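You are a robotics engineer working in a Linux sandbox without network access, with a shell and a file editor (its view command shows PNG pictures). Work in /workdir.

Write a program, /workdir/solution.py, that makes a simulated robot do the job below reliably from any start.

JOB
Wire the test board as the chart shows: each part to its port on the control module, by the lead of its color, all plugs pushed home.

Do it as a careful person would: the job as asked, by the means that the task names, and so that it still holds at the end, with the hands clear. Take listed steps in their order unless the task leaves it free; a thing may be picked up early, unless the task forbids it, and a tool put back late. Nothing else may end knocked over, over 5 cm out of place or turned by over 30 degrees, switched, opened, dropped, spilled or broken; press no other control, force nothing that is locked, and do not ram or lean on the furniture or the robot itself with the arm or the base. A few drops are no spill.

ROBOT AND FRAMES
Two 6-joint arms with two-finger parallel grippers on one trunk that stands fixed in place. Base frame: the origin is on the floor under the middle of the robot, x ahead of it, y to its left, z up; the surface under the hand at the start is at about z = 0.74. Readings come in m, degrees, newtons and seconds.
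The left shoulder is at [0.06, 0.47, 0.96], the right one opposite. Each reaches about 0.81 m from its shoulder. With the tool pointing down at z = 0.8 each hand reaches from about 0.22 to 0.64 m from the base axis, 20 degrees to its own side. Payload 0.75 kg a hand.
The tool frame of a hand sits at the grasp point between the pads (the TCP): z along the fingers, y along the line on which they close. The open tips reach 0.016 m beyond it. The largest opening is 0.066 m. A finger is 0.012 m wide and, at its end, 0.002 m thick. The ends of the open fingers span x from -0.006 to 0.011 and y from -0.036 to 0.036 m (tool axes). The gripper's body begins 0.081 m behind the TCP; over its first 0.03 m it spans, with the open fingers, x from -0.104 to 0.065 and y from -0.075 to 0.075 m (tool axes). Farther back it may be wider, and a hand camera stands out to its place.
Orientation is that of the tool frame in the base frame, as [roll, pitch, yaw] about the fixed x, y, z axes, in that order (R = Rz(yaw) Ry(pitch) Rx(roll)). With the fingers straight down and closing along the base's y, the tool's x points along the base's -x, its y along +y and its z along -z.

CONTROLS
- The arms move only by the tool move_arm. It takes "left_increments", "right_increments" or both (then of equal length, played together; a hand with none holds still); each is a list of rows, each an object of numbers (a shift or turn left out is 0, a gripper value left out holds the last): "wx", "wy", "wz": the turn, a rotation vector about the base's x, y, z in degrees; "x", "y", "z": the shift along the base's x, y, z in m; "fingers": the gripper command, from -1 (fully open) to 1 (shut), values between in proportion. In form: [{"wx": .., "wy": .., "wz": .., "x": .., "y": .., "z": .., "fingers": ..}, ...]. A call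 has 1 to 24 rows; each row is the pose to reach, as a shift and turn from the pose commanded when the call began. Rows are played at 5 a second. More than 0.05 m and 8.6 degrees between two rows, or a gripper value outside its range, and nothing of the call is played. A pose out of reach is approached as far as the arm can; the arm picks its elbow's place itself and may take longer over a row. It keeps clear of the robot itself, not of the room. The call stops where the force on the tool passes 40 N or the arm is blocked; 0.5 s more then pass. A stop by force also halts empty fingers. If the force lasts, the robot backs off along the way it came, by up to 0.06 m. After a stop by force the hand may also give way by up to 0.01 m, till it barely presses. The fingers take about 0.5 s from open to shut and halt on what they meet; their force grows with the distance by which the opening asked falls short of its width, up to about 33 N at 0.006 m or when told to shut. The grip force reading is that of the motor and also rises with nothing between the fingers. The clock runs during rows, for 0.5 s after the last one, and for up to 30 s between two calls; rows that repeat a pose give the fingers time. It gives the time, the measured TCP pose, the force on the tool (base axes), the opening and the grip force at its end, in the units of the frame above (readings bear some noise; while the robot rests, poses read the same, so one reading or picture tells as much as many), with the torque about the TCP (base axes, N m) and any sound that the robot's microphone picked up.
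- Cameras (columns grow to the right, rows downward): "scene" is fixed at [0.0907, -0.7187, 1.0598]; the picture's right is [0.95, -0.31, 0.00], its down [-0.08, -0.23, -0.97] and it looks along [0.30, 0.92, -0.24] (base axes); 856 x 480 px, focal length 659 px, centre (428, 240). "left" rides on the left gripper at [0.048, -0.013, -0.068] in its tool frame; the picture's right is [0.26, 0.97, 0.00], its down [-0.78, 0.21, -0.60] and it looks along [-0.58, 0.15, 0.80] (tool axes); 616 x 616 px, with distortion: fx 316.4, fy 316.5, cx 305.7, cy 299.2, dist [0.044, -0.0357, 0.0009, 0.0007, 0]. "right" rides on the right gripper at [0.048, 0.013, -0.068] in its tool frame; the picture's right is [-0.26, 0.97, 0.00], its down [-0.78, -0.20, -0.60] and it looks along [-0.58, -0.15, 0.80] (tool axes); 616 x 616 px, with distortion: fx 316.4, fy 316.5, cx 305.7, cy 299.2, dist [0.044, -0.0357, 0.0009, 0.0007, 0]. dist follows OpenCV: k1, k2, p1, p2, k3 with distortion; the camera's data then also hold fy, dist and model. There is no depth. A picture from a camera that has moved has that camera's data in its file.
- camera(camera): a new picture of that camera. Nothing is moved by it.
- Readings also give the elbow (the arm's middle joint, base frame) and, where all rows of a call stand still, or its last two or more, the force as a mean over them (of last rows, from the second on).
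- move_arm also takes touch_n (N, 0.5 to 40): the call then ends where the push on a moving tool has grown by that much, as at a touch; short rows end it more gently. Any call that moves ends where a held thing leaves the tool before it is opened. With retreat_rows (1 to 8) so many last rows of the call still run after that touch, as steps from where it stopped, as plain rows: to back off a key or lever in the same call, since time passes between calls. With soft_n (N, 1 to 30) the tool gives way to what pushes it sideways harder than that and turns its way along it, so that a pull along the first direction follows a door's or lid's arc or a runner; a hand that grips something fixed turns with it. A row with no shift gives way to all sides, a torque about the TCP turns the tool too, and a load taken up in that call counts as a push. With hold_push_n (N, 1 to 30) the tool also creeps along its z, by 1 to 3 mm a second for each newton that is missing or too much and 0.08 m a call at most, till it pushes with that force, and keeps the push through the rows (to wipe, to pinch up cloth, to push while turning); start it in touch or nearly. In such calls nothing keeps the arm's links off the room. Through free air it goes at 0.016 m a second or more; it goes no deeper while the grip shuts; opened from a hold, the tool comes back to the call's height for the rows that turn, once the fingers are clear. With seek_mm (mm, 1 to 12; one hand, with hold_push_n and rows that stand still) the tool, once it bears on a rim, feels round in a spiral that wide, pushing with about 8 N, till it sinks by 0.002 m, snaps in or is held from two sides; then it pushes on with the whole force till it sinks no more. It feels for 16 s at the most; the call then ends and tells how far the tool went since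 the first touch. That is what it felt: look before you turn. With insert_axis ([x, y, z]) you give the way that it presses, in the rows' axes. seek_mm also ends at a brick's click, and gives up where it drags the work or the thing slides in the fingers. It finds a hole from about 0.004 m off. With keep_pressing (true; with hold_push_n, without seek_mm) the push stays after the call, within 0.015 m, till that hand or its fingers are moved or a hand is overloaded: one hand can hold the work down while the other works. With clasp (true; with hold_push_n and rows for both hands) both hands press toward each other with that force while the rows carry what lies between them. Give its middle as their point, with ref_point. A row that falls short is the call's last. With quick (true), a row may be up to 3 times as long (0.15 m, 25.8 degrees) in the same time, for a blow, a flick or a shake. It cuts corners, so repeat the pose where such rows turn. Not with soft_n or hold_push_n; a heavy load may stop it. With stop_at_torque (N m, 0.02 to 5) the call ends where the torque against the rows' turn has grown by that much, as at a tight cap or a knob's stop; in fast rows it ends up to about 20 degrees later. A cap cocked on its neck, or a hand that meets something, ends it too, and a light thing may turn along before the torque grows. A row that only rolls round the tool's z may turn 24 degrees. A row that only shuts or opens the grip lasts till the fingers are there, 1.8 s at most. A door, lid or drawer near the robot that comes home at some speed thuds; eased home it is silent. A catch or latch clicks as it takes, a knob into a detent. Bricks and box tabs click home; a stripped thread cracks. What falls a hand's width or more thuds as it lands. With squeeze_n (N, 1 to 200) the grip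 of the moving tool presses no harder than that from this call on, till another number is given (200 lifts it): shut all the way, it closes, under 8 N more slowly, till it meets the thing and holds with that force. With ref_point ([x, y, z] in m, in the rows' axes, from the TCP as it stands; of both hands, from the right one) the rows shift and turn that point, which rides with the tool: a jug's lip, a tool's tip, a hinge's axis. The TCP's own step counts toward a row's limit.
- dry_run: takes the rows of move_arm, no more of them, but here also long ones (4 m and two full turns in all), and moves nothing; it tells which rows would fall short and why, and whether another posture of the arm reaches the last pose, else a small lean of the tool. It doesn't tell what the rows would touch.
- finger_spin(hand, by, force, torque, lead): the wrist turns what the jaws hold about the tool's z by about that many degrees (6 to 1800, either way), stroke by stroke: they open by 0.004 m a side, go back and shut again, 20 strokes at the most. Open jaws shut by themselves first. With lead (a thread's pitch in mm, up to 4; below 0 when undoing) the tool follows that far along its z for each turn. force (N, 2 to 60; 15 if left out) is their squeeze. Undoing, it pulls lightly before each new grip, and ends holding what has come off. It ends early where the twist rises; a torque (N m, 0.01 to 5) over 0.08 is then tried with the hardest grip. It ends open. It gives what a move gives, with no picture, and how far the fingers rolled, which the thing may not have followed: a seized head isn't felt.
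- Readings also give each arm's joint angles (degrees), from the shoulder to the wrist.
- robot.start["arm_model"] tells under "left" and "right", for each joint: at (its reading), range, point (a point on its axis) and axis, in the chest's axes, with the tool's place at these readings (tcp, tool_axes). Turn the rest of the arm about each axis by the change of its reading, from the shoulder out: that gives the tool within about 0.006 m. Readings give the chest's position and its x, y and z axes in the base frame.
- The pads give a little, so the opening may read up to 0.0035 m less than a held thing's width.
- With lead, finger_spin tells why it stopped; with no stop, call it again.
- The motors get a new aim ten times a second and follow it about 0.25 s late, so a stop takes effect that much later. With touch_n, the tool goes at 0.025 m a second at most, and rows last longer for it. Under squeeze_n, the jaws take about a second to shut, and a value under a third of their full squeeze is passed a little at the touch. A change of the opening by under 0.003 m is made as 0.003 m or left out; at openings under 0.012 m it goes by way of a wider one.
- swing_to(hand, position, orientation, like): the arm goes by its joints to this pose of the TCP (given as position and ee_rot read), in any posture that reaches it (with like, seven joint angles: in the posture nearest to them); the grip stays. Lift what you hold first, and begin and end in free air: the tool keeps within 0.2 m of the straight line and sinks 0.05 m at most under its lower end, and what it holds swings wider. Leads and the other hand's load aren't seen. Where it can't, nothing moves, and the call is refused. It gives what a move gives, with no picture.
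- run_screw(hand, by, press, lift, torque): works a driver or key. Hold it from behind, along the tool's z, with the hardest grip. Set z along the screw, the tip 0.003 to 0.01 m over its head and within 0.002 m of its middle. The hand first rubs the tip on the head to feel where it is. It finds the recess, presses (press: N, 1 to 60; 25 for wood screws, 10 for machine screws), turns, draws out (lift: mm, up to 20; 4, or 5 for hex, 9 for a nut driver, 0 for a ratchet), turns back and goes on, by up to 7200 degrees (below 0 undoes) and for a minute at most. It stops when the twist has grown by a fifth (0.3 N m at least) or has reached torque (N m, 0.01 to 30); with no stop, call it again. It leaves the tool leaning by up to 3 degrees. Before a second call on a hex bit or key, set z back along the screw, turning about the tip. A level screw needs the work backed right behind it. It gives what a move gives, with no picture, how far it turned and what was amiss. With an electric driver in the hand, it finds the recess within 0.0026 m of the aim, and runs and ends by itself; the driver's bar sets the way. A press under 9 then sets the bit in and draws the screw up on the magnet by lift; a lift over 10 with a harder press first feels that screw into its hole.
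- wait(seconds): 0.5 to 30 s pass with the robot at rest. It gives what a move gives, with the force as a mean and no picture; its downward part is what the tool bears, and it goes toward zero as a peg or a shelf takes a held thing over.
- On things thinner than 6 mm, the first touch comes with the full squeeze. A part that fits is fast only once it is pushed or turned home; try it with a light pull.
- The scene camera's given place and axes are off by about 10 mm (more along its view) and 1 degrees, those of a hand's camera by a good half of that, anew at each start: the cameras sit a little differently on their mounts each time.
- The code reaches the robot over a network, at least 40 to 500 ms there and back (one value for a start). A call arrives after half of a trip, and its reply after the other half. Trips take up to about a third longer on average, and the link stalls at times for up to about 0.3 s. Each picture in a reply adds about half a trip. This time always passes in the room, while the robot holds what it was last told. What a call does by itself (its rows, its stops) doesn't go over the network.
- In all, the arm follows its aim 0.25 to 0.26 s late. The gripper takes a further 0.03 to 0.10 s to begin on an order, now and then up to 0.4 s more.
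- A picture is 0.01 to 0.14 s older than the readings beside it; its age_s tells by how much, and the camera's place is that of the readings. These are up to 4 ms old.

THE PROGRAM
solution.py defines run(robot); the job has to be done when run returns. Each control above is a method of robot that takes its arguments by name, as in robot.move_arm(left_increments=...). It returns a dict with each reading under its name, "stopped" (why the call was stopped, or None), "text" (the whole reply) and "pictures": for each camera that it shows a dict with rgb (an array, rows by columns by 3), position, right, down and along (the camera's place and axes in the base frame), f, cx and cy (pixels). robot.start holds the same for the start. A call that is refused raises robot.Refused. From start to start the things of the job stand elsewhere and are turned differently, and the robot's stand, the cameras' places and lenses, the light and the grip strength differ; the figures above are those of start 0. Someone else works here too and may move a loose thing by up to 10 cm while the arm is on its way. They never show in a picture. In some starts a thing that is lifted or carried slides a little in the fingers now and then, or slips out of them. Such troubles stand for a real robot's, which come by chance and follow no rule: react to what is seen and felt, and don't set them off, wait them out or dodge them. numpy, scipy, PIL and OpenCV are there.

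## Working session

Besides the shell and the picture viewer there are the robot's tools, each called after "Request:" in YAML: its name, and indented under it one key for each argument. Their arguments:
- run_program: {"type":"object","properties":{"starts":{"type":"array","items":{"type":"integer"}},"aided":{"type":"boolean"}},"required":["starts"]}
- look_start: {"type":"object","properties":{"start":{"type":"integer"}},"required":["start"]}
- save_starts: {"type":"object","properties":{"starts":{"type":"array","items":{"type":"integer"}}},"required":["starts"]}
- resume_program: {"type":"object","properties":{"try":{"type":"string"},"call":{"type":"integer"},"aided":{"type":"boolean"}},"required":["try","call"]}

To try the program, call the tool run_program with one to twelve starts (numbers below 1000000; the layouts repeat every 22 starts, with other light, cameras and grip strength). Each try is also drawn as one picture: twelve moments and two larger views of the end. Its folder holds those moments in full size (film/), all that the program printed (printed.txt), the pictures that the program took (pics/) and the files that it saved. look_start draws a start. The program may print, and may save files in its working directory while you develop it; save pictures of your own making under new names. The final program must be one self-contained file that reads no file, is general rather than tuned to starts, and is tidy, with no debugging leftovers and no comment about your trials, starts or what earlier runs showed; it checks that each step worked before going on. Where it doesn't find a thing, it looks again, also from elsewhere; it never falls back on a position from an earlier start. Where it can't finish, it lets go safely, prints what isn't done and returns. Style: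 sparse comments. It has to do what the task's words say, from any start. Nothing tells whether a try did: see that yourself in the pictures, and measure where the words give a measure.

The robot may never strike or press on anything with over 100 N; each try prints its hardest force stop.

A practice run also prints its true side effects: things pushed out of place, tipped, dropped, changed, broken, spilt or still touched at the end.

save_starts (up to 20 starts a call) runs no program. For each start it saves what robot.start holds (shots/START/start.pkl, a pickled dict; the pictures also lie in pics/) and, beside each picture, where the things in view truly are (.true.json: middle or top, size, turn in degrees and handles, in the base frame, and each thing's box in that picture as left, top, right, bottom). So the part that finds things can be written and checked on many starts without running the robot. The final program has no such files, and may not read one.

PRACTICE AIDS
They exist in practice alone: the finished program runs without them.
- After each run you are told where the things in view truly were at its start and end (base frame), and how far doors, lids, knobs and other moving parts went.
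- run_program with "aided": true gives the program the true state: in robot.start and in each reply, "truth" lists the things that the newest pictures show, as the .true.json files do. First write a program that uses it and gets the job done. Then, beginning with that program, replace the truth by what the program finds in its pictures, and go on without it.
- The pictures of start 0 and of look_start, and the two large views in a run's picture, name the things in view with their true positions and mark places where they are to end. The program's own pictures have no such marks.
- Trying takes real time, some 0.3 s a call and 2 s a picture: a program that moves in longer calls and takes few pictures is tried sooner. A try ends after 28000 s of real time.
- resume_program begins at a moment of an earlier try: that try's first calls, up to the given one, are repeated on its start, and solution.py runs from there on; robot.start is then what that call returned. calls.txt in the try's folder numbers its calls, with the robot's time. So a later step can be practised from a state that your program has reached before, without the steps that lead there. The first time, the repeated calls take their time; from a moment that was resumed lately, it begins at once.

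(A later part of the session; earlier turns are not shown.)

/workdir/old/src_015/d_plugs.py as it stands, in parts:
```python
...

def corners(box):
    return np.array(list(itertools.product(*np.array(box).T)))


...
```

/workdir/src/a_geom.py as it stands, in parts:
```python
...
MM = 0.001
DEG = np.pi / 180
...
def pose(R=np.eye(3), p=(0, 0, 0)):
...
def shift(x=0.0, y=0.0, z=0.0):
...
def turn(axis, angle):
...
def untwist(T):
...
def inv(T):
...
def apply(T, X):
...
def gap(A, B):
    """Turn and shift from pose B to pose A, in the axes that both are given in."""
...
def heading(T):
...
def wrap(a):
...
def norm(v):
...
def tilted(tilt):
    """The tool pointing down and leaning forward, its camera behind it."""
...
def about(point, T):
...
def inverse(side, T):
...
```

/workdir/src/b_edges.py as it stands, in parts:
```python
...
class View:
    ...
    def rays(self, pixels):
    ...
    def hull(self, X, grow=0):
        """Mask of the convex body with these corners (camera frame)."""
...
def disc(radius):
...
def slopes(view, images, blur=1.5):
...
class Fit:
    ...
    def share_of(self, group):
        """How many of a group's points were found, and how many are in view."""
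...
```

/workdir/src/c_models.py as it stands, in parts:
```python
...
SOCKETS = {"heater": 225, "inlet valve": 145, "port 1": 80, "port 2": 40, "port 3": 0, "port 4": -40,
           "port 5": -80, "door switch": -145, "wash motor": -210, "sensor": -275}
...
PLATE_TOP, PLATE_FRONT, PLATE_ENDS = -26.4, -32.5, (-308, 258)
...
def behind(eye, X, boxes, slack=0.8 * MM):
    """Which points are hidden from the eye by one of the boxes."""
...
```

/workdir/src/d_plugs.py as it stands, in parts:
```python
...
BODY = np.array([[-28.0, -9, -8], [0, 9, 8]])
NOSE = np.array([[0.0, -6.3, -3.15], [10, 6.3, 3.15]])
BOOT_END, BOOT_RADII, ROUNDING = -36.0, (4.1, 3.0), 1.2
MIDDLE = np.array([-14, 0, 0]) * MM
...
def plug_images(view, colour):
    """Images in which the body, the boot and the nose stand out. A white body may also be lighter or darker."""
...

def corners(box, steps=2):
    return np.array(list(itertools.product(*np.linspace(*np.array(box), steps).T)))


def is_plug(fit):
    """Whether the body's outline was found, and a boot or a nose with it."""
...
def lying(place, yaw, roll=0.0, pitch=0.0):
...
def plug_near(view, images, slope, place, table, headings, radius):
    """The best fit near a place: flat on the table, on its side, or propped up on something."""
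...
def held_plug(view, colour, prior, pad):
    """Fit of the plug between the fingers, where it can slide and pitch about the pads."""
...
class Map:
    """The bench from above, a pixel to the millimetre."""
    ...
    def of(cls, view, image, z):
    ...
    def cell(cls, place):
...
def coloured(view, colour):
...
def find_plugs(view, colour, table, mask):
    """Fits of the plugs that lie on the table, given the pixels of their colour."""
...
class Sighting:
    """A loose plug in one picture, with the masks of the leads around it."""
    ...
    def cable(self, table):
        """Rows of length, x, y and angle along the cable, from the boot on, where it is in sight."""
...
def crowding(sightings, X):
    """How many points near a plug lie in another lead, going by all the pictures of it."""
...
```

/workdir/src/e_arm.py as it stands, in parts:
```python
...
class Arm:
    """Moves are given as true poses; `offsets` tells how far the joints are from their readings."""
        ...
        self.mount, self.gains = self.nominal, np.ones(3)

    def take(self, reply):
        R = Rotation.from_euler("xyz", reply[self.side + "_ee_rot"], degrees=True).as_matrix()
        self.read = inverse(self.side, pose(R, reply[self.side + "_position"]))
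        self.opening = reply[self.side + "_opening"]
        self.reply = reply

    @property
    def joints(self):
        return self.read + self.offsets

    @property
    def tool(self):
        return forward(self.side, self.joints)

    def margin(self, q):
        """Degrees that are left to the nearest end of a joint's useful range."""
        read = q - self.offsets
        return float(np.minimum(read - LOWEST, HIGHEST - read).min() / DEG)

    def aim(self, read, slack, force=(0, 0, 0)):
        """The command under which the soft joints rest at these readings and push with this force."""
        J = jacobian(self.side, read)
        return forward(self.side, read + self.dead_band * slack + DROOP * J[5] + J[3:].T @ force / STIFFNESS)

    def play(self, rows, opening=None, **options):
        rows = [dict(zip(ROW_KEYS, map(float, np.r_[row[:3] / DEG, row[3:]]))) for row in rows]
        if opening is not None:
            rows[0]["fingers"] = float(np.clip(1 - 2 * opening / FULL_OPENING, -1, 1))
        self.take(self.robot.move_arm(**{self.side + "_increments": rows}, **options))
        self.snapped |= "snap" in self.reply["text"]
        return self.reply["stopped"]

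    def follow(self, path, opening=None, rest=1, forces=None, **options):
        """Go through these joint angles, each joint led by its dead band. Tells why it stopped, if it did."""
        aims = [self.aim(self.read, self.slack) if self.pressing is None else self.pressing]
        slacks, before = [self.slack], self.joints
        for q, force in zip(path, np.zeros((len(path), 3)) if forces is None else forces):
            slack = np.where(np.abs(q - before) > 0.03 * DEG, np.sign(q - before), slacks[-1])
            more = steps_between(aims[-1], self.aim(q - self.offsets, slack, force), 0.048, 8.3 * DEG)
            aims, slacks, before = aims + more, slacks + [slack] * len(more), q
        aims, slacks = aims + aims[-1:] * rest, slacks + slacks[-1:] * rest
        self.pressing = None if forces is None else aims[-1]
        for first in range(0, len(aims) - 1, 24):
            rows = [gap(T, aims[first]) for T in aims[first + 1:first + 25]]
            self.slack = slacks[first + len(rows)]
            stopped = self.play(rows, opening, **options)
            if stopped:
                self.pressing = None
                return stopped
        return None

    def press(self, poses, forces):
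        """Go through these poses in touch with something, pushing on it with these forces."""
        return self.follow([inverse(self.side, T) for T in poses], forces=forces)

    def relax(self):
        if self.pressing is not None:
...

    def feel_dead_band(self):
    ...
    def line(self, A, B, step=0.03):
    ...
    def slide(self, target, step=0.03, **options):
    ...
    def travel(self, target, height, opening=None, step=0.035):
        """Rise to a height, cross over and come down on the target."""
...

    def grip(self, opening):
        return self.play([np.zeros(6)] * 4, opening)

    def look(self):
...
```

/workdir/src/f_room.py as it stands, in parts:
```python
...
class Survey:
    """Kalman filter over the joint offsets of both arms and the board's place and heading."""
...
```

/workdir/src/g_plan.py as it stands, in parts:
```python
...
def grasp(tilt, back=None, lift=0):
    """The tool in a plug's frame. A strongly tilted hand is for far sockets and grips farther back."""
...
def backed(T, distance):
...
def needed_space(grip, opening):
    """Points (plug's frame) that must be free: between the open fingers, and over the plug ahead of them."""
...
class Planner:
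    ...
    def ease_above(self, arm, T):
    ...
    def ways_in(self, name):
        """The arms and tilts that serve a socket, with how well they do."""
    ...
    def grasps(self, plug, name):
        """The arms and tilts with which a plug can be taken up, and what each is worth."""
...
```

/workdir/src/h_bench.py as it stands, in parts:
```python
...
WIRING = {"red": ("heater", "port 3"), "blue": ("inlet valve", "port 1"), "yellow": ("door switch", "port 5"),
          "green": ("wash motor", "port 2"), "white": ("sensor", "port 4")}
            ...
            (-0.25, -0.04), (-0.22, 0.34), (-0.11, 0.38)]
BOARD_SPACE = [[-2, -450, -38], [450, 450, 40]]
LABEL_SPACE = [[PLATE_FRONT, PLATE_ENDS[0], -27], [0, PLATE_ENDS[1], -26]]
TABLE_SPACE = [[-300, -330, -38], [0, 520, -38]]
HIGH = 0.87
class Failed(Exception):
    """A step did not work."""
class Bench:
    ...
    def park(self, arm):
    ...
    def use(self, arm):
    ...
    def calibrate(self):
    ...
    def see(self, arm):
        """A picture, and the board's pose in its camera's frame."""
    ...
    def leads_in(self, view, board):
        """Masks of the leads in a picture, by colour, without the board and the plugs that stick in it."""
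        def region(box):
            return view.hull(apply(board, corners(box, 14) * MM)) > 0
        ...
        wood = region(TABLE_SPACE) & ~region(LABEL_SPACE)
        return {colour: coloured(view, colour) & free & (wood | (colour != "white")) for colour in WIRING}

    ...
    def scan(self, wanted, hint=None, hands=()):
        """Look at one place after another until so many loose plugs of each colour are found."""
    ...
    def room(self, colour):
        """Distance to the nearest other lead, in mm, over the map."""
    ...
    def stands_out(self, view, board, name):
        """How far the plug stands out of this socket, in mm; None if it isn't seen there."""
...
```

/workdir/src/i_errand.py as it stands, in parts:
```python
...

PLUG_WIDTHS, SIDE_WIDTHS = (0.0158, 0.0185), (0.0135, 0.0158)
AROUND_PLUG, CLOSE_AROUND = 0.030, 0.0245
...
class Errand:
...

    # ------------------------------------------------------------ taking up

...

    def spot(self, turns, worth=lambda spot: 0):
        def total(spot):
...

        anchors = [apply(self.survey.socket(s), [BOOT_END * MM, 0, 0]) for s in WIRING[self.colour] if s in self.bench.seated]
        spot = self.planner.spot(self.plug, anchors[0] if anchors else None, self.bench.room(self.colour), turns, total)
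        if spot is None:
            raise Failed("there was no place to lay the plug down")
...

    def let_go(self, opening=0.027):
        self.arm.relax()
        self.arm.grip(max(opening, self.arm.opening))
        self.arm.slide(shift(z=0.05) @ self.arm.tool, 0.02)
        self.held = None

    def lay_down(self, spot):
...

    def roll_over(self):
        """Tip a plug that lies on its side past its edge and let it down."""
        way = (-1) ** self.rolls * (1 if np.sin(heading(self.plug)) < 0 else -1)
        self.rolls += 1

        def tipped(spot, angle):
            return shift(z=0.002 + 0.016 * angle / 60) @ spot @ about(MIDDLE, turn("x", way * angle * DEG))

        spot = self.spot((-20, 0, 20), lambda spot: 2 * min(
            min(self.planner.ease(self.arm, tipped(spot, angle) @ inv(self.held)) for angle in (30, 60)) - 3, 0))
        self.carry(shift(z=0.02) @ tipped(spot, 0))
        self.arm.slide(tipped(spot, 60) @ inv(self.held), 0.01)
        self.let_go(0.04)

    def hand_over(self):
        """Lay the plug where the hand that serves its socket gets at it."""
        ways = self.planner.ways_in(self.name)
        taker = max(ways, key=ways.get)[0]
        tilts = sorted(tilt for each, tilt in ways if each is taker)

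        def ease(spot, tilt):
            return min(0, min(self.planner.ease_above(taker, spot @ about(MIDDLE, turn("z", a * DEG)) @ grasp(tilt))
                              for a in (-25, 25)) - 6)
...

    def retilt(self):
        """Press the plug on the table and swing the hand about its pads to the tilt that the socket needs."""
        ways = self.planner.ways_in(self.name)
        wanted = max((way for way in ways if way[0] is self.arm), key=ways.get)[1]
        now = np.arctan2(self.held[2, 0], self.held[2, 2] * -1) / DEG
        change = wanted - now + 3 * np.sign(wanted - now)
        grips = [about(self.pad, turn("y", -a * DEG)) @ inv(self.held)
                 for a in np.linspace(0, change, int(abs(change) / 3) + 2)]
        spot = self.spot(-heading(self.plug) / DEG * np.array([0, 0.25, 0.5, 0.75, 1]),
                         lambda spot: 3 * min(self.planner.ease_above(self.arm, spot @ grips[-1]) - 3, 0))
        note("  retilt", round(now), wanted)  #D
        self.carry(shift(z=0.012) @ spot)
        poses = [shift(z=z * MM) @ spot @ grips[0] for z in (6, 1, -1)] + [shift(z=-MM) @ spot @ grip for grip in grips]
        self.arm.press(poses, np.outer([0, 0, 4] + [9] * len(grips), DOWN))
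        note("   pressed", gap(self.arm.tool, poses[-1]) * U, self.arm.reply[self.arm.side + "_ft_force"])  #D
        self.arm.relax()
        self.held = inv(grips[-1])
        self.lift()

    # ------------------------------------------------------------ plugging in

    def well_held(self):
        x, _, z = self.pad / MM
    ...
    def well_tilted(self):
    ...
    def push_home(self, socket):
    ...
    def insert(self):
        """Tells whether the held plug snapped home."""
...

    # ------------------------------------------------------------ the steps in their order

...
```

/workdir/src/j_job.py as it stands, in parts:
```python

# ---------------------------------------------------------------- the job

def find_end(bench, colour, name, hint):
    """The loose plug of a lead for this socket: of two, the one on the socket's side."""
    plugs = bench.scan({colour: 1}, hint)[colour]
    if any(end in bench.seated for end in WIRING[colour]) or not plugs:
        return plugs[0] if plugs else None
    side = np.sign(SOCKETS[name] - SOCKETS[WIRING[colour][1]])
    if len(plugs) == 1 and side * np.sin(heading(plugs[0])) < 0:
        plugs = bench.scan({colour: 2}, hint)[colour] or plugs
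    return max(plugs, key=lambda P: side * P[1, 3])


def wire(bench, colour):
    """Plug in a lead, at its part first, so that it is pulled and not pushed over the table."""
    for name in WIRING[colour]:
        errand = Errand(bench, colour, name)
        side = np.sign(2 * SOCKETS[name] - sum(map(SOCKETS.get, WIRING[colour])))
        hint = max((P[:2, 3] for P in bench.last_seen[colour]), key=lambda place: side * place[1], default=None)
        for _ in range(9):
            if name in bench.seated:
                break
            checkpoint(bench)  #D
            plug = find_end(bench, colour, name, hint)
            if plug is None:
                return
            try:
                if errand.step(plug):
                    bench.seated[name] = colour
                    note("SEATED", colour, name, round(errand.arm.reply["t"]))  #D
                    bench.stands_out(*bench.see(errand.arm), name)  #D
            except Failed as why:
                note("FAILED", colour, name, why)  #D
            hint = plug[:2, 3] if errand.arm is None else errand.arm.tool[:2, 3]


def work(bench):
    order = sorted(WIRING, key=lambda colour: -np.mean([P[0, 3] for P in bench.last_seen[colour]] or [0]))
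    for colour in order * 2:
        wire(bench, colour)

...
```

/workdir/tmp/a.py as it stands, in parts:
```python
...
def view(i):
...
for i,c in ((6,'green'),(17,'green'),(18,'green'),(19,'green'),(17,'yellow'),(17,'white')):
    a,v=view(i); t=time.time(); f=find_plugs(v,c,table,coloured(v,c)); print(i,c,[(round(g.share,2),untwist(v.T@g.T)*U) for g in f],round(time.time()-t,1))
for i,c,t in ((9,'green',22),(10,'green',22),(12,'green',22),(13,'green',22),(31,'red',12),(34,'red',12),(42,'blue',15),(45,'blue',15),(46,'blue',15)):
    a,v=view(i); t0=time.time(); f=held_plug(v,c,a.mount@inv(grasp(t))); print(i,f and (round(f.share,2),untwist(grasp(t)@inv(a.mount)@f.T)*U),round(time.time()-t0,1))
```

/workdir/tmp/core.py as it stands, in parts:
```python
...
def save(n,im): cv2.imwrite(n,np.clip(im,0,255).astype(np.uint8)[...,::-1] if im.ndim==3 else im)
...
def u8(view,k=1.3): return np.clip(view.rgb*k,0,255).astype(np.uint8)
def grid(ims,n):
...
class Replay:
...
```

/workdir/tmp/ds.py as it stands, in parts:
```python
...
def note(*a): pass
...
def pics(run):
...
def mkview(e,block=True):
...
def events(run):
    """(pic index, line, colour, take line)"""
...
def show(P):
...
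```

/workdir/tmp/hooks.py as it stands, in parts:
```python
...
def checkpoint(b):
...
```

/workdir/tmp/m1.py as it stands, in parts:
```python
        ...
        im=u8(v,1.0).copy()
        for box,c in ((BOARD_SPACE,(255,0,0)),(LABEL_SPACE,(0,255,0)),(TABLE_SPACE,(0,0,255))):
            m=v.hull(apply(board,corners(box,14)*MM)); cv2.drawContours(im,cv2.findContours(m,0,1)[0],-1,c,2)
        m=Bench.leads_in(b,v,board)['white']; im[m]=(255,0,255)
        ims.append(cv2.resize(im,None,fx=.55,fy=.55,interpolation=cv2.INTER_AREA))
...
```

View /workdir/tmp/v.png

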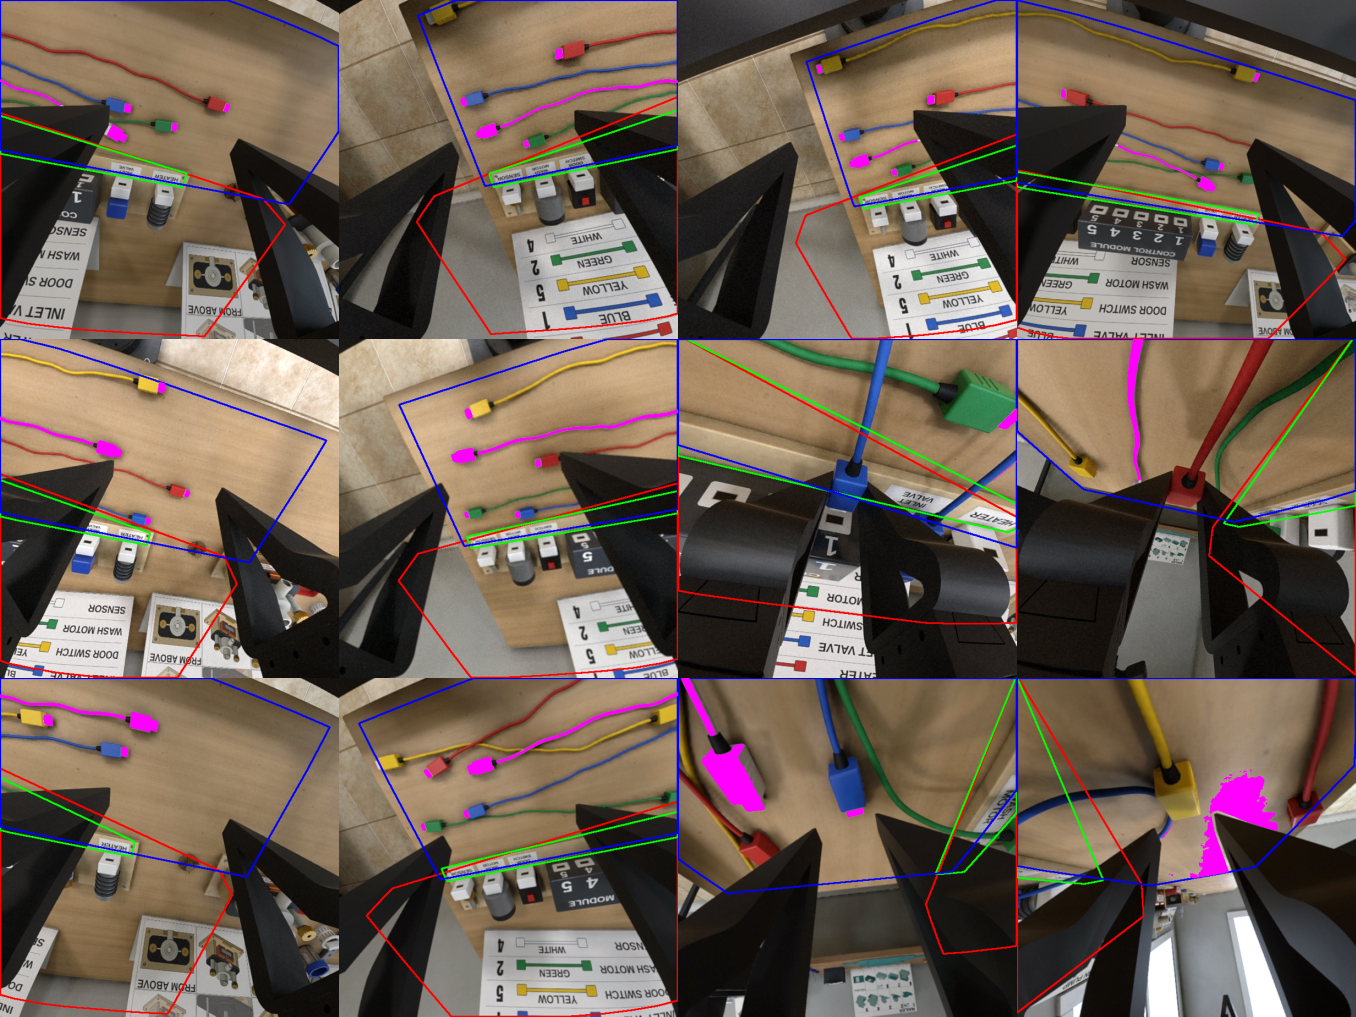

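```bash
cd /workdir && python3 - <<'EOF'
s=open('src/d_plugs.py').read()
s=s.replace('''def corners(box, steps=2):
    return np.array(list(itertools.product(*np.linspace(*np.array(box), steps).T)))
''','''def corners(box):
    return np.array(list(itertools.product(*np.array(box).T)))
''')
open('src/d_plugs.py','w').write(s)
s=open('src/h_bench.py').read()
a=s.index('        def region(box):'); b=s.index('        return {colour: coloured(view, colour) & free')
s=s[:a]+'''        def region(*boxes):
            mask = behind(inv(board)[:3, 3], far, np.array(boxes) * MM, 0).reshape(pixels.shape[:2])
            return cv2.resize(np.uint8(mask), view.blocked.shape[::-1], interpolation=cv2.INTER_NEAREST) > 0

        pixels = np.dstack(np.meshgrid(*(np.arange(1.5, size, 4) for size in view.size)))
        far = apply(inv(board), view.rays(pixels))
        free = ~region(BOARD_SPACE, *(BODY + [[-2, SOCKETS[name] - 2, -2], [2, SOCKETS[name] + 2, 2]] for name in self.seated))
        wood = region(TABLE_SPACE) & ~region(LABEL_SPACE)
'''+s[b:]
s=s.replace("TABLE_SPACE = [[-300, -330, -38], [0, 520, -38]]","TABLE_SPACE = [[-300, -330, -39], [0, 520, -38]]")
s=s.replace("LABEL_SPACE = [[PLATE_FRONT, PLATE_ENDS[0], -27], [0, PLATE_ENDS[1], -26]]","LABEL_SPACE = [[PLATE_FRONT - 1, PLATE_ENDS[0], -38], [0, PLATE_ENDS[1], -26]]")
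open('src/h_bench.py','w').write(s)
s=open('tmp/m1.py').read()
a=s.index("        for box,c in"); b=s.index("        m=Bench.leads_in")
s=s[:a]+"        t=time.time()\n"+s[b:].replace("m=Bench.leads_in(b,v,board)['white']; im[m]=(255,0,255)","M=Bench.leads_in(b,v,board); im[M['white']]=(255,0,255); im[np.any([M[c] for c in M if c!='white'],0)]=(0,255,255)")+"print(time.time()-t)\n"
open('tmp/m1.py','w').write(s)
EOF
python3 tmp/m1.py
```

```text
0.17102313041687012
```

View /workdir/tmp/v.png

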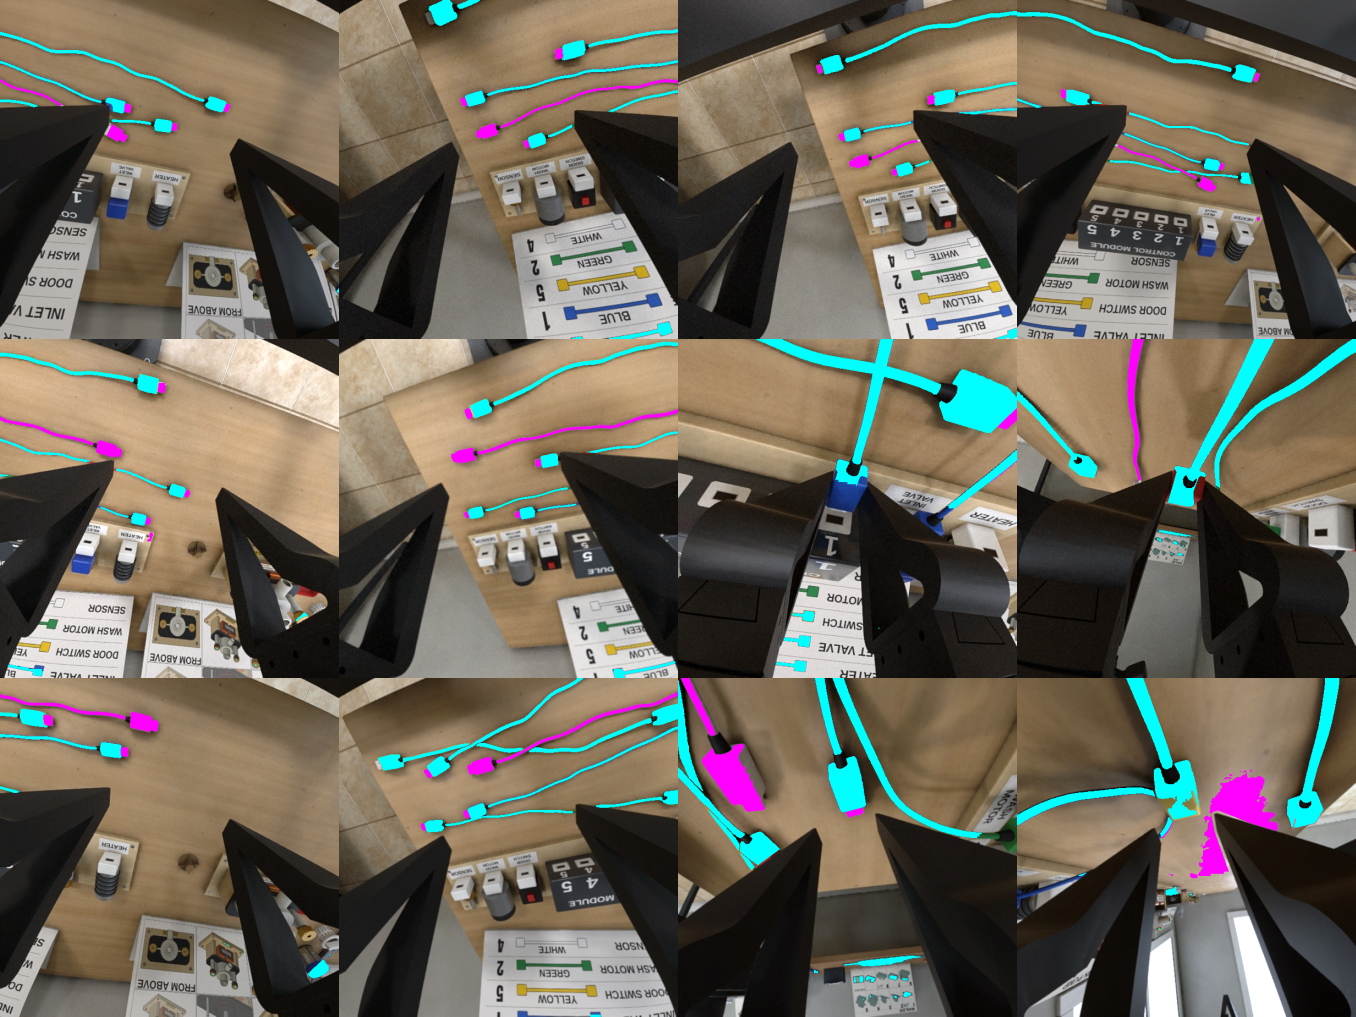

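```bash
cd /workdir && python3 - <<'EOF'
s=open('src/h_bench.py').read()
s=s.replace("BOARD_SPACE = [[-2, -450, -38], [450, 450, 40]]","BOARD_SPACE = [[-2, -900, -38], [900, 900, 40]]")
open('src/h_bench.py','w').write(s)

s=open('src/e_arm.py').read()
s=s.replace('''    def press(self, poses, forces):
        """Go through these poses in touch with something, pushing on it with these forces."""
        return self.follow([inverse(self.side, T) for T in poses], forces=forces)
''','''    def press(self, poses, forces, **options):
        """Go through these poses in touch with something, pushing on it with these forces."""
        return self.follow([inverse(self.side, T) for T in poses], forces=forces, **options)
''')
s=s.replace('''    def grip(self, opening):
        return self.play([np.zeros(6)] * 4, opening)
''','''    def grip(self, opening, **options):
        return self.play([np.zeros(6)] * 4, opening, **options)
''')
open('src/e_arm.py','w').write(s)

s=open('src/i_errand.py').read()
a=s.index('PLUG_WIDTHS, SIDE'); b=s.index('    @property\n    def plug')
s=s[:a]+'''PLUG_WIDTHS, SIDE_WIDTHS, CABLE_WIDTHS = (0.0158, 0.0177), (0.0135, 0.0158), (0.0015, 0.0075)
AROUND_PLUG, CLOSE_AROUND, LETTING_GO = 0.030, 0.0245, 0.027
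FINGER_PLACES = {(back, opening, lift): 0.6 * (back is not None) + 0.7 * (opening < AROUND_PLUG) + lift ** 2 / 14
                 for back in (None, 10.5, 21.5) for opening in (AROUND_PLUG, CLOSE_AROUND) for lift in (0, 4)}
CROWDED = 12
NOSE_TIP = np.array([NOSE[1, 0] * MM, 0, 0])
DOWN = np.array([0, 0, -1.0])


class Errand:
    """`held` is the plug's pose in the tool's frame, while it is in the fingers. `hint` is where to look for it."""

    def __init__(self, bench, colour, name):
        self.bench, self.survey, self.planner = bench, bench.survey, bench.planner
        self.colour, self.name = colour, name
        self.arm = self.held = self.hint = None
        self.failed_grasps, self.failed_places = [], []
        self.tugs = self.failures = self.rolls = 0

'''+s[b:]
a=s.index('    # ------------------------------------------------------------ taking up'); b=s.index('    def spot(self, turns')
s=s[:a]+'''    @property
    def hands(self):
        return [arm for arm, _ in self.planner.ways_in(self.name)]

    # ------------------------------------------------------------ taking up

    def level(self, plug):
        """A lying plug's pose with its flattest side up, and without the slight leans that are only noise."""
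        middle = apply(plug, MIDDLE)
        middle[2] = max(middle[2], self.survey.table + 0.004)
        pitch = np.clip(-np.arcsin(plug[2, 0]), -30 * DEG, 30 * DEG)
        roll = np.clip(wrap(4 * np.arctan2(plug[2, 1], plug[2, 2])) / 4, -15 * DEG, 15 * DEG)
        return lying(middle, heading(plug), roll * (abs(roll) > 9 * DEG), pitch * (abs(pitch) > 5 * DEG))

    def refit(self, plug, radius):
        """A sighting of the plug near where it was seen; None if it isn't there."""
        view = self.arm.look()
        images = plug_images(view, self.colour)
        fit = plug_near(view, images, slopes(view, images), apply(plug, MIDDLE), self.survey.table,
                        heading(plug) + np.arange(-18, 19, 6) * DEG, radius)
        note("  refit", round(fit.share, 2), is_plug(fit), show(view.T @ fit.T), gap(view.T @ fit.T, plug)[3:] / MM)  #D
        masks = self.bench.leads_in(view, inv(view.T) @ self.survey.board)
        return Sighting(view, fit, masks, self.colour) if is_plug(fit) else None

    def finger_place(self, sightings, tilts):
        """The tilt, and where along the plug, how wide open and how high the fingers meet least else."""
        plug, choices = self.level(sightings[-1].plug), []
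        for tilt, place in itertools.product(tilts, FINGER_PLACES):
            back, opening, lift = place
            X = apply(plug, needed_space(grasp(tilt, back, lift), opening))
            x, y, z = apply(inv(self.survey.board), X).T / MM
            on_plate = (x > PLATE_FRONT) & (PLATE_ENDS[0] < y) & (y < PLATE_ENDS[1]) & (z < PLATE_TOP)
            crowd = crowding(sightings, X) + 3 * int(on_plate.sum())
            cost = 0.15 * crowd + FINGER_PLACES[place] + 2.5 * self.failed_places.count(place) - 0.5 * tilts[tilt]
            choices.append((cost, crowd, tilt, place))
        note("  place", min(choices, key=lambda choice: choice[0])[1:], max(choices, key=lambda choice: (choice[3] == (None, AROUND_PLUG, 0), tilts[choice[2]]))[1:3])  #D
        return min(choices, key=lambda choice: choice[0])[1:]

    def take_up(self, sighting, tilts):
        """Grip a plug with one of these tilts. Tells whether it did, which it doesn't among other leads."""
        arm = self.arm
        self.bench.use(arm)
        arm.travel(backed(self.level(sighting.plug) @ grasp(max(tilts, key=tilts.get)), 0.05), 0.85, AROUND_PLUG)
        near = self.refit(sighting.plug, 0.012)
        if near is None:
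            raise Failed("the plug was not where it had been seen")
        crowd, tilt, place = self.finger_place([sighting, near], tilts)
        if crowd > CROWDED * (1 + self.tugs):
            return False
        back, opening, lift = place
        grip = grasp(tilt, back, lift)
        arm.slide(backed(self.level(near.plug) @ grip, 0.02), 0.012, opening=opening if opening < AROUND_PLUG else None)
        plug = self.level((self.refit(near.plug, 0.005) or near).plug)
        too_low = apply(plug, corners(BODY) * MM)[:, 2].min() + MM - apply(plug @ grip, FINGER_TIPS)[:, 2].min()
        self.failed_places.append(place)
        self.shut_at(shift(z=max(0, too_low)) @ plug @ grip, (SIDE_WIDTHS[0], PLUG_WIDTHS[1]))
        self.failed_places.pop()
        self.held = inv(grip)
        return True

    def shut_at(self, target, widths):
        for _ in range(2):
            self.arm.slide(target, 0.008)
            miss = gap(self.arm.tool, target)[3:]
            note("   miss", miss / MM, self.arm.reply[self.arm.side + "_ft_force"])  #D
            if miss[2] > 0.008:
                raise Failed("the fingers did not get down")
            if norm(miss) < 0.003:
                break
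        self.arm.grip(0)
        note("  grip", self.arm.opening)  #D
        if not widths[0] < self.arm.opening < widths[1]:
            raise Failed("the fingers did not close on the right thing")

    def check_grip(self):
        if self.arm.opening < SIDE_WIDTHS[0]:
            self.held = None
            raise Failed("the plug slipped out")

    def look_at_held(self):
        view = self.arm.look()
        fit = held_plug(view, self.colour, self.arm.mount @ self.held, self.pad)
        note("  in hand", round(fit.share, 2), [fit.share_of(k) for k in range(2)], untwist(inv(self.held) @ inv(self.arm.mount) @ fit.T) * U)  #D
        if fit.share > 0.45:
            self.held = inv(self.arm.mount) @ fit.T
        return view

    def draped(self, view):
        """Whether another lead hangs over the plug in the fingers."""
        T = self.arm.mount @ self.held
        body, whole = (view.hull(apply(T, box * MM)) for box in (corners(BODY), np.r_[corners(BODY), corners(NOSE)]))
        body &= 1 - view.hull(apply(T, corners(NOSE) * MM), 4)
        covered = [np.sum(coloured(view, colour) & (cv2.erode(body if colour == "white" else whole, disc(4)) > 0))
                   for colour in WIRING if colour != self.colour]
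        note("  draped", int(max(covered)))  #D
        return max(covered) > 200

    def lift(self):
        """Lift the plug, and draw it out from under a lead that comes up with it."""
        for _ in range(3):
            self.arm.slide(shift(z=0.04) @ self.arm.tool, 0.015)
            self.check_grip()
            if not self.draped(self.look_at_held()):
                return
            drawn = pose(p=-0.045 * self.plug[:3, 0] * [1, 1, 0] + 0.035 * DOWN) @ self.arm.tool
            if self.planner.ease(self.arm, drawn) < 0:
                return
            self.arm.slide(drawn, 0.012)

    # ------------------------------------------------------------ drawing a plug into the open by its cable

    def tug(self, sighting):
        table = self.survey.table
        plan = self.planner.tug(sighting.plug, sighting.cable(table), self.bench.anchor(self.colour), self.bench.room(self.colour))
        self.tugs += 1
        if plan is None:
            raise Failed("the cable can't be reached")
        self.arm, grip, slant, angle, pull = plan
        note(" tug", self.colour, show(sighting.plug), self.arm.side, (apply(grip, FINGER_END) / MM).round(), "yaw", round(heading(grip @ tilted(0)) / DEG), "tilt", round(np.arccos(-grip[2, 2]) / DEG), "slant", slant, pull / MM)  #D
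        self.bench.use(self.arm)
        self.arm.travel(backed(grip, 0.04), 0.85, 0.026 + 0.012 * abs(np.tan(slant * DEG)))
        view = self.arm.look()
        plan = cv2.GaussianBlur(Map.of(view, np.float32(coloured(view, self.colour)), table + 0.003), (0, 0), 1.5)
        along, across = np.array([np.cos(angle), np.sin(angle), 0]), np.array([-np.sin(angle), np.cos(angle), 0])
        offsets = np.arange(-14, 15) * MM
        score = sum(plan[tuple(Map.cell(apply(grip, FINGER_END) + s * MM * along + np.outer(offsets, across)).T)]
                    for s in range(-8, 9, 4))
        note("  cable", round(score.max(), 1), offsets[score.argmax()] / MM)  #D
        if score.max() < 1.5:
            raise Failed("the cable was not where it had been seen")
        self.shut_at(pose(p=offsets[score.argmax()] * across + MM * DOWN) @ grip, CABLE_WIDTHS)
        lifted = shift(z=0.008) @ self.arm.tool
        self.arm.follow(self.arm.line(self.arm.tool, lifted) + self.arm.line(lifted, pose(p=pull) @ lifted, 0.012))
        note("  pulled", self.arm.opening)  #D
        self.hint = (sighting.middle + pull)[:2]
        self.let_go()

    # ------------------------------------------------------------ laying down

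    def carry(self, plug):
        stopped = self.arm.travel(plug @ inv(self.held), self.survey.table + 0.085, step=0.022)
        self.hint = self.arm.tool[:2, 3]
        self.check_grip()
        if stopped:
            raise Failed("the lead or the hand caught on something")

'''+s[b:]
s=s.replace('''        anchors = [apply(self.survey.socket(s), [BOOT_END * MM, 0, 0]) for s in WIRING[self.colour] if s in self.bench.seated]
        spot = self.planner.spot(self.plug, anchors[0] if anchors else None, self.bench.room(self.colour), turns, total)
''','''        spot = self.planner.spot(self.plug, self.bench.anchor(self.colour), self.bench.room(self.colour), turns, total)
''')
s=s.replace('''    def let_go(self, opening=0.027):
        self.arm.relax()
        self.arm.grip(max(opening, self.arm.opening))
        self.arm.slide(shift(z=0.05) @ self.arm.tool, 0.02)
''','''    def let_go(self, opening=LETTING_GO):
        self.arm.relax()
        self.arm.grip(max(opening, self.arm.opening))
        self.arm.slide(backed(self.arm.tool, 0.05), 0.02)
''')
a=s.index('    def roll_over(self):'); b=s.index('    def hand_over(self):')
s=s[:a]+'''    def roll_over(self):
        """Twist the cable of a plug that lies on its side, tip the plug past its edge and let it down."""
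        def tipped(spot, angle):
            return shift(z=0.002 + 0.00027 * abs(angle)) @ spot @ about(MIDDLE, turn("x", angle * DEG)) @ inv(self.held)

        def ease(spot, way):
            return min(min(self.planner.ease(self.arm, T) for T in (
                tipped(spot, 30 * way), tipped(spot, 60 * way), shift(z=0.1) @ tipped(spot, 90 * way))) - 3, 0)

        ways = [self.rolls] if self.rolls else [1, -1]
        spot = self.spot((-20, 0, 20), lambda spot: 2 * max(ease(spot, way) for way in ways))
        way = self.rolls = max(ways, key=lambda way: ease(spot, way))
        self.carry(shift(z=0.05) @ spot)
        for angle in (50, 100, 115, 60):
            T = shift(z=0.05 + 0.07 * (angle > 90)) @ tipped(spot, way * angle)
            note("  roll", way * angle, round(self.planner.ease(self.arm, T), 1))  #D
            if self.planner.ease(self.arm, T) > 0:
                self.arm.slide(T, 0.02)
        self.arm.slide(tipped(spot, 60 * way), 0.01)
        self.let_go(0.04)

'''+s[b:]
a=s.index('    def retilt(self):'); b=s.index('    # ------------------------------------------------------------ plugging in')
s=s[:a]+'''    def retilt(self):
        """Press the plug on the table and swing the hand, in a light grip, to the tilt that the socket needs."""
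        ways = self.planner.ways_in(self.name)
        wanted = max((way for way in ways if way[0] is self.arm), key=ways.get)[1]
        change = wanted - np.arctan2(self.held[2, 0], -self.held[2, 2]) / DEG
        grips = [about(self.pad, turn("y", -a * DEG)) @ inv(self.held)
                 for a in np.linspace(0, change + 2 * np.sign(change), int(abs(change) / 3) + 2)]
        spot = self.spot(-heading(self.plug) / DEG * np.array([0, 0.25, 0.5, 0.75, 1]), lambda spot: 3 * min(
            min(self.planner.ease_above(self.arm, spot @ grips[i]) for i in (len(grips) // 2, -1)) - 3, 0))
        note("  retilt", round(wanted - change), wanted)  #D
        self.carry(shift(z=0.012) @ spot)
        self.arm.press([shift(z=z * MM) @ spot @ grips[0] for z in (6, 1, -1, -1)], np.outer([0, 0, 3, 4], DOWN))
        self.arm.press([shift(z=-MM) @ spot @ grip for grip in grips[:1] * 3 + grips],
                       np.outer([4] * (len(grips) + 3), DOWN), squeeze_n=3)
        note("   pressed", gap(self.arm.tool, spot @ grips[-1]) * U, self.arm.opening, self.arm.reply[self.arm.side + "_finger_force"])  #D
        self.arm.grip(0, squeeze_n=200)
        note("   regrip", self.arm.opening, self.arm.reply[self.arm.side + "_finger_force"])  #D
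        self.arm.relax()
        self.held = inv(grips[-1])
        self.lift()

'''+s[b:]
a=s.index('    # ------------------------------------------------------------ the steps in their order')
s=s[:a]+'''    def inspect(self):
        """Look at a plug that was put in, and push it again unless it is seen to be home. Tells whether it was."""
        ways = self.planner.ways_in(self.name)
        self.arm, tilt = max(ways, key=ways.get)
        self.bench.use(self.arm)
        self.arm.travel(backed(self.survey.socket(self.name) @ grasp(tilt), 0.05), HIGH, LETTING_GO)
        view, board = self.bench.see(self.arm)
        out = self.bench.stands_out(view, board, self.name)
        if out is not None and out < 1.6:
            return True
        socket = view.T @ board @ shift(y=SOCKETS[self.name] * MM)
        plug = socket @ shift(-(out or 0) * MM)
        self.arm.snapped = False
        try:
            self.shut_at(plug @ grasp(tilt), (SIDE_WIDTHS[0], 0.025))
            self.held = inv(self.arm.tool) @ plug
            self.push_home(socket)
        except Failed as why:
            note("FAILED", self.colour, self.name, "inspection", why)  #D
            if self.arm.opening < SIDE_WIDTHS[0]:
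                del self.bench.seated[self.name]
        self.let_go()
        return False

    # ------------------------------------------------------------ the steps in their order

    def choose(self, plug):
        """The best arm for a plug and the worth of its good tilts, shunning those that have failed."""
        options = {(arm, tilt): worth - sum(12 * np.exp(-abs(tilt - failed) / 15)
                                            for other, failed in self.failed_grasps if other is arm)
                   for (arm, tilt), worth in self.planner.grasps(self.level(plug), self.name).items()}
        if not options:
            return None, {}
        best = max(options, key=options.get)
        return best[0], {tilt: worth for (arm, tilt), worth in options.items() if arm is best[0] and worth > options[best] - 4}

    def bring(self):
        """Take the held plug into its socket, or to where it can be taken up better. Tells whether it is home."""
        if self.arm.opening < PLUG_WIDTHS[0]:
            self.roll_over()
            return False
        self.lift()
        for _ in range(3 if self.arm in self.hands else 0):
            if self.well_held() and not self.well_tilted():
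                self.retilt()
            if not self.well_held():
                break
            if self.well_tilted() and self.insert():
                self.let_go()
                return True
        self.hand_over()
        return False

    def recover(self):
        """Let go of what is in the fingers, on the table."""
        if self.held is not None:
            try:
                self.lay_down(shift(z=0.006) @ self.spot((0,)))
            except Failed:
                self.let_go()
        elif self.arm is not None:
            self.let_go()

    def step(self, sighting):
        """One go at a loose plug. Tells whether it is home."""
        self.hint = sighting.middle[:2]
        self.arm, tilts = self.choose(sighting.plug)
        note(" take", self.colour, show(sighting.plug), self.arm and self.arm.side, tilts and max(tilts, key=tilts.get), "for", self.name)  #D
        try:
            if tilts and self.failures < 2 and self.take_up(sighting, tilts):
                return self.bring()
            self.failures, tilts = 0, {}
            self.tug(sighting)
        except Failed as why:
            note("FAILED", self.colour, self.name, why)  #D
            if tilts:
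                self.failures += 1
                self.failed_grasps.append((self.arm, max(tilts, key=tilts.get)))
            self.recover()
        return False
'''
open('src/i_errand.py','w').write(s)

open('src/j_job.py','w').write('''
# ---------------------------------------------------------------- the job

def expected_place(bench, colour, name):
    """Where the loose plug for a socket was last seen, drawn after the lead's other end if that is home."""
    side = np.sign(2 * SOCKETS[name] - sum(map(SOCKETS.get, WIRING[colour])))
    place = max(bench.last_seen[colour], key=lambda place: side * place[1], default=None)
    anchor = bench.anchor(colour)
    if place is None or anchor is None:
        return place
    return anchor[:2] + (place - anchor[:2]) * min(1, 0.345 / norm(place - anchor[:2]))


def find_end(bench, errand):
    """A sighting of the loose plug for a socket: of two, the one on the socket's side."""
    colour = errand.colour
    found = bench.scan({colour: 1}, errand.hint, errand.hands)[colour]
    if bench.anchor(colour) is not None or not found:
        return found[0] if found else None
    side = np.sign(SOCKETS[errand.name] - SOCKETS[WIRING[colour][1]])
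    if len(found) == 1 and side * np.sin(heading(found[0].plug)) < 0 and errand.arm is None:
        found = bench.scan({colour: 2}, errand.hint, errand.hands)[colour] or found
    return max(found, key=lambda sighting: side * sighting.middle[1])


def wire(bench, colour):
    """Plug in a lead, at its part first, so that it is pulled and not pushed over the table."""
    for name in WIRING[colour]:
        errand = Errand(bench, colour, name)
        errand.hint = expected_place(bench, colour, name)
        for _ in range(10):
            if name in bench.seated:
                break
            checkpoint(bench)  #D
            sighting = find_end(bench, errand)
            if sighting is None:
                return
            if errand.step(sighting):
                bench.seated[name] = colour
                note("SEATED", colour, name, round(errand.arm.reply["t"]))  #D


def work(bench):
    """Wire the leads, the one nearest to the board first, until a round of inspection finds all plugs home."""
    order = sorted(WIRING, key=lambda colour: -np.mean([place[0] for place in bench.last_seen[colour]] or [0]))
    doubts = dict.fromkeys(SOCKETS, 0)
    for _ in range(4):
        for colour in order:
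            wire(bench, colour)
        checkpoint(bench)  #D
        doubted = [name for name in SOCKETS if name in bench.seated and doubts[name] < 2
                   and not Errand(bench, bench.seated[name], name).inspect()]
        note("DOUBTED", doubted)  #D
        for name in doubted:
            doubts[name] = doubts[name] + 1 if name in bench.seated else 0
        if not doubted and len(bench.seated) == len(SOCKETS):
            return


def run(robot):
    bench = Bench(robot)
    try:
        bench.calibrate()
        bench.last_seen = {colour: [sighting.middle[:2] for sighting in found]
                           for colour, found in bench.scan(dict.fromkeys(WIRING, 2)).items()}
        work(bench)
    except (Failed, robot.Refused) as why:
        print("Stopped:", why)
    for arm in bench.arms.values():
        bench.park(arm)
    missing = [f"{colour} to {name}" for colour, names in WIRING.items() for name in names if name not in bench.seated]
    print("Not done: " + ", ".join(missing) if missing else "All ten plugs are home.")
''')
EOF
cat > tmp/t1.py <<'EOF'
exec(open('/workdir/tmp/ds.py').read())
class B: pass
ims=[]
def tugtest(run,i,col,anchor=None):
    e=pics(run)[i]; v=mkview(e); b=B(); b.seated=v.seated; masks=Bench.leads_in(b,v,inv(v.T)@v.board)
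    R=Replay(int(run.split('start')[1])); arms=[Arm(R,'left'),Arm(R,'right')]; S=Survey(arms); S.state=e['ctx']['state']
    for k,a in enumerate(arms): a.offsets=S.state[6*k:6*k+6]
    P=Planner(S); b.clutter={c:Map.of(v,m.astype(np.uint8),v.table+.005)>0 for c,m in masks.items()}
    for f in find_plugs(v,col,v.table,masks[col]):
        s=Sighting(v,f,masks,col); cable=s.cable(v.table); t=time.time()
        anc=[apply(S.socket(n),[-.036,0,0]) for n in WIRING[col] if n in v.seated]
        plan=P.tug(s.plug,cable,anc[0] if anc else None,Bench.room(b,col))
        im=Map.of(v,u8(v,1.1),v.table+.005).copy(); px=lambda p: tuple(int(k) for k in Map.cell(p)[::-1])
        for r in cable: cv2.circle(im,px(np.array(r[1:3])),1,(255,0,255),-1)
        if plan:
            arm,T,slant,ang,pull=plan; p=apply(T,FINGER_END); cv2.arrowedLine(im,px(p),px(p+pull),(0,255,255),1)
            for sg in (1,-1): cv2.line(im,px(apply(T,[0,sg*.016,.016])),px(apply(T,[.01,sg*.016,.016])),(0,0,0),3)
            print(run,i,col,show(s.plug),arm.side,slant,(p*1e3).round(),pull*1e3,round(np.arccos(-T[2,2])/DEG),round(time.time()-t,1))
        else: print(run,i,col,'none',len(cable))
        c=Map.cell(s.middle); im=cv2.copyMakeBorder(im,150,150,170,170,0)[c[0]:c[0]+300,c[1]:c[1]+340][::-1,::-1]; ims.append(np.ascontiguousarray(im))
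tugtest('015_start0',13,'yellow'); tugtest('015_start0',14,'yellow')
import re
for run in ('015_start13','015_start8'):
    seen=0
    for i,l,take in events(run):
        if l.startswith('take') and seen<40:
            seen+=1
            if seen%3==0 and len(ims)<16: tugtest(run,i,take.split()[1])
save('tmp/v.png',grid(ims[:16],4))
EOF
python3 tmp/t1.py
```

```text
015_start0 13 yellow (209 -171 745 | r-3 p-10 h-88) right 30 [ 209. -119.  736.] [84.26 70.71  0.  ] 24 0.4
015_start0 14 yellow (203 236 742 | r1 p-1 h92) left 45 [203. 194. 736.] [75.18 27.36  0.  ] 24 0.6
015_start13 31 blue (319 217 742 | r0 p0 h98) left 0 [325. 181. 734.] [40.  0.  0.] 0 0.1
015_start13 51 white (300 -145 744 | r-0 p-0 h-85) left 0 [278.  -0. 735.] [103.37  37.62   0.  ] 0 0.1
015_start13 78 yellow (296 120 746 | r91 p-4 h91) left 0 [295.  83. 735.] [ -6.95 -39.39   0.  ] 0 0.1
015_start13 100 red none 0
015_start13 110 red (340 4 743 | r-1 p-1 h-41) left 0 [304.  41. 735.] [-40.    69.28   0.  ] 0 0.1
015_start8 25 blue (317 -12 742 | r-1 p-1 h-78) left 0 [309.  84. 735.] [40.   69.28  0.  ] 0 0.1
015_start8 49 red (414 352 741 | r0 p-1 h87) left 0 [413. 315. 734.] [40.  0.  0.] 0 0.1
015_start8 74 white (360 101 743 | r-1 p-0 h92) left 0 [360.  64. 735.] [-30.64 -25.71   0.  ] 0 0.1
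015_start8 90 white (348 33 742 | r1 p-1 h39) left 0 [321.   8. 735.] [-20.   -34.64   0.  ] 0 0.1
015_start8 109 white (470 14 746 | r-2 p-1 h-1) right 15 [434.   9. 735.] [  6.95 -39.39   0.  ] 12 0.1
015_start8 133 yellow (283 61 741 | r1 p-1 h83) left 0 [278.  25. 735.] [  6.95 -39.39   0.  ] 0 0.1
015_start8 157 yellow (312 -23 743 | r-0 p1 h61) right 0 [294. -55. 735.] [-20.   -34.64   0.  ] 0 0.1
015_start8 181 yellow (331 17 743 | r1 p-1 h57) left 0 [311. -14. 735.] [-37.59  13.68   0.  ] 0 0.1
```

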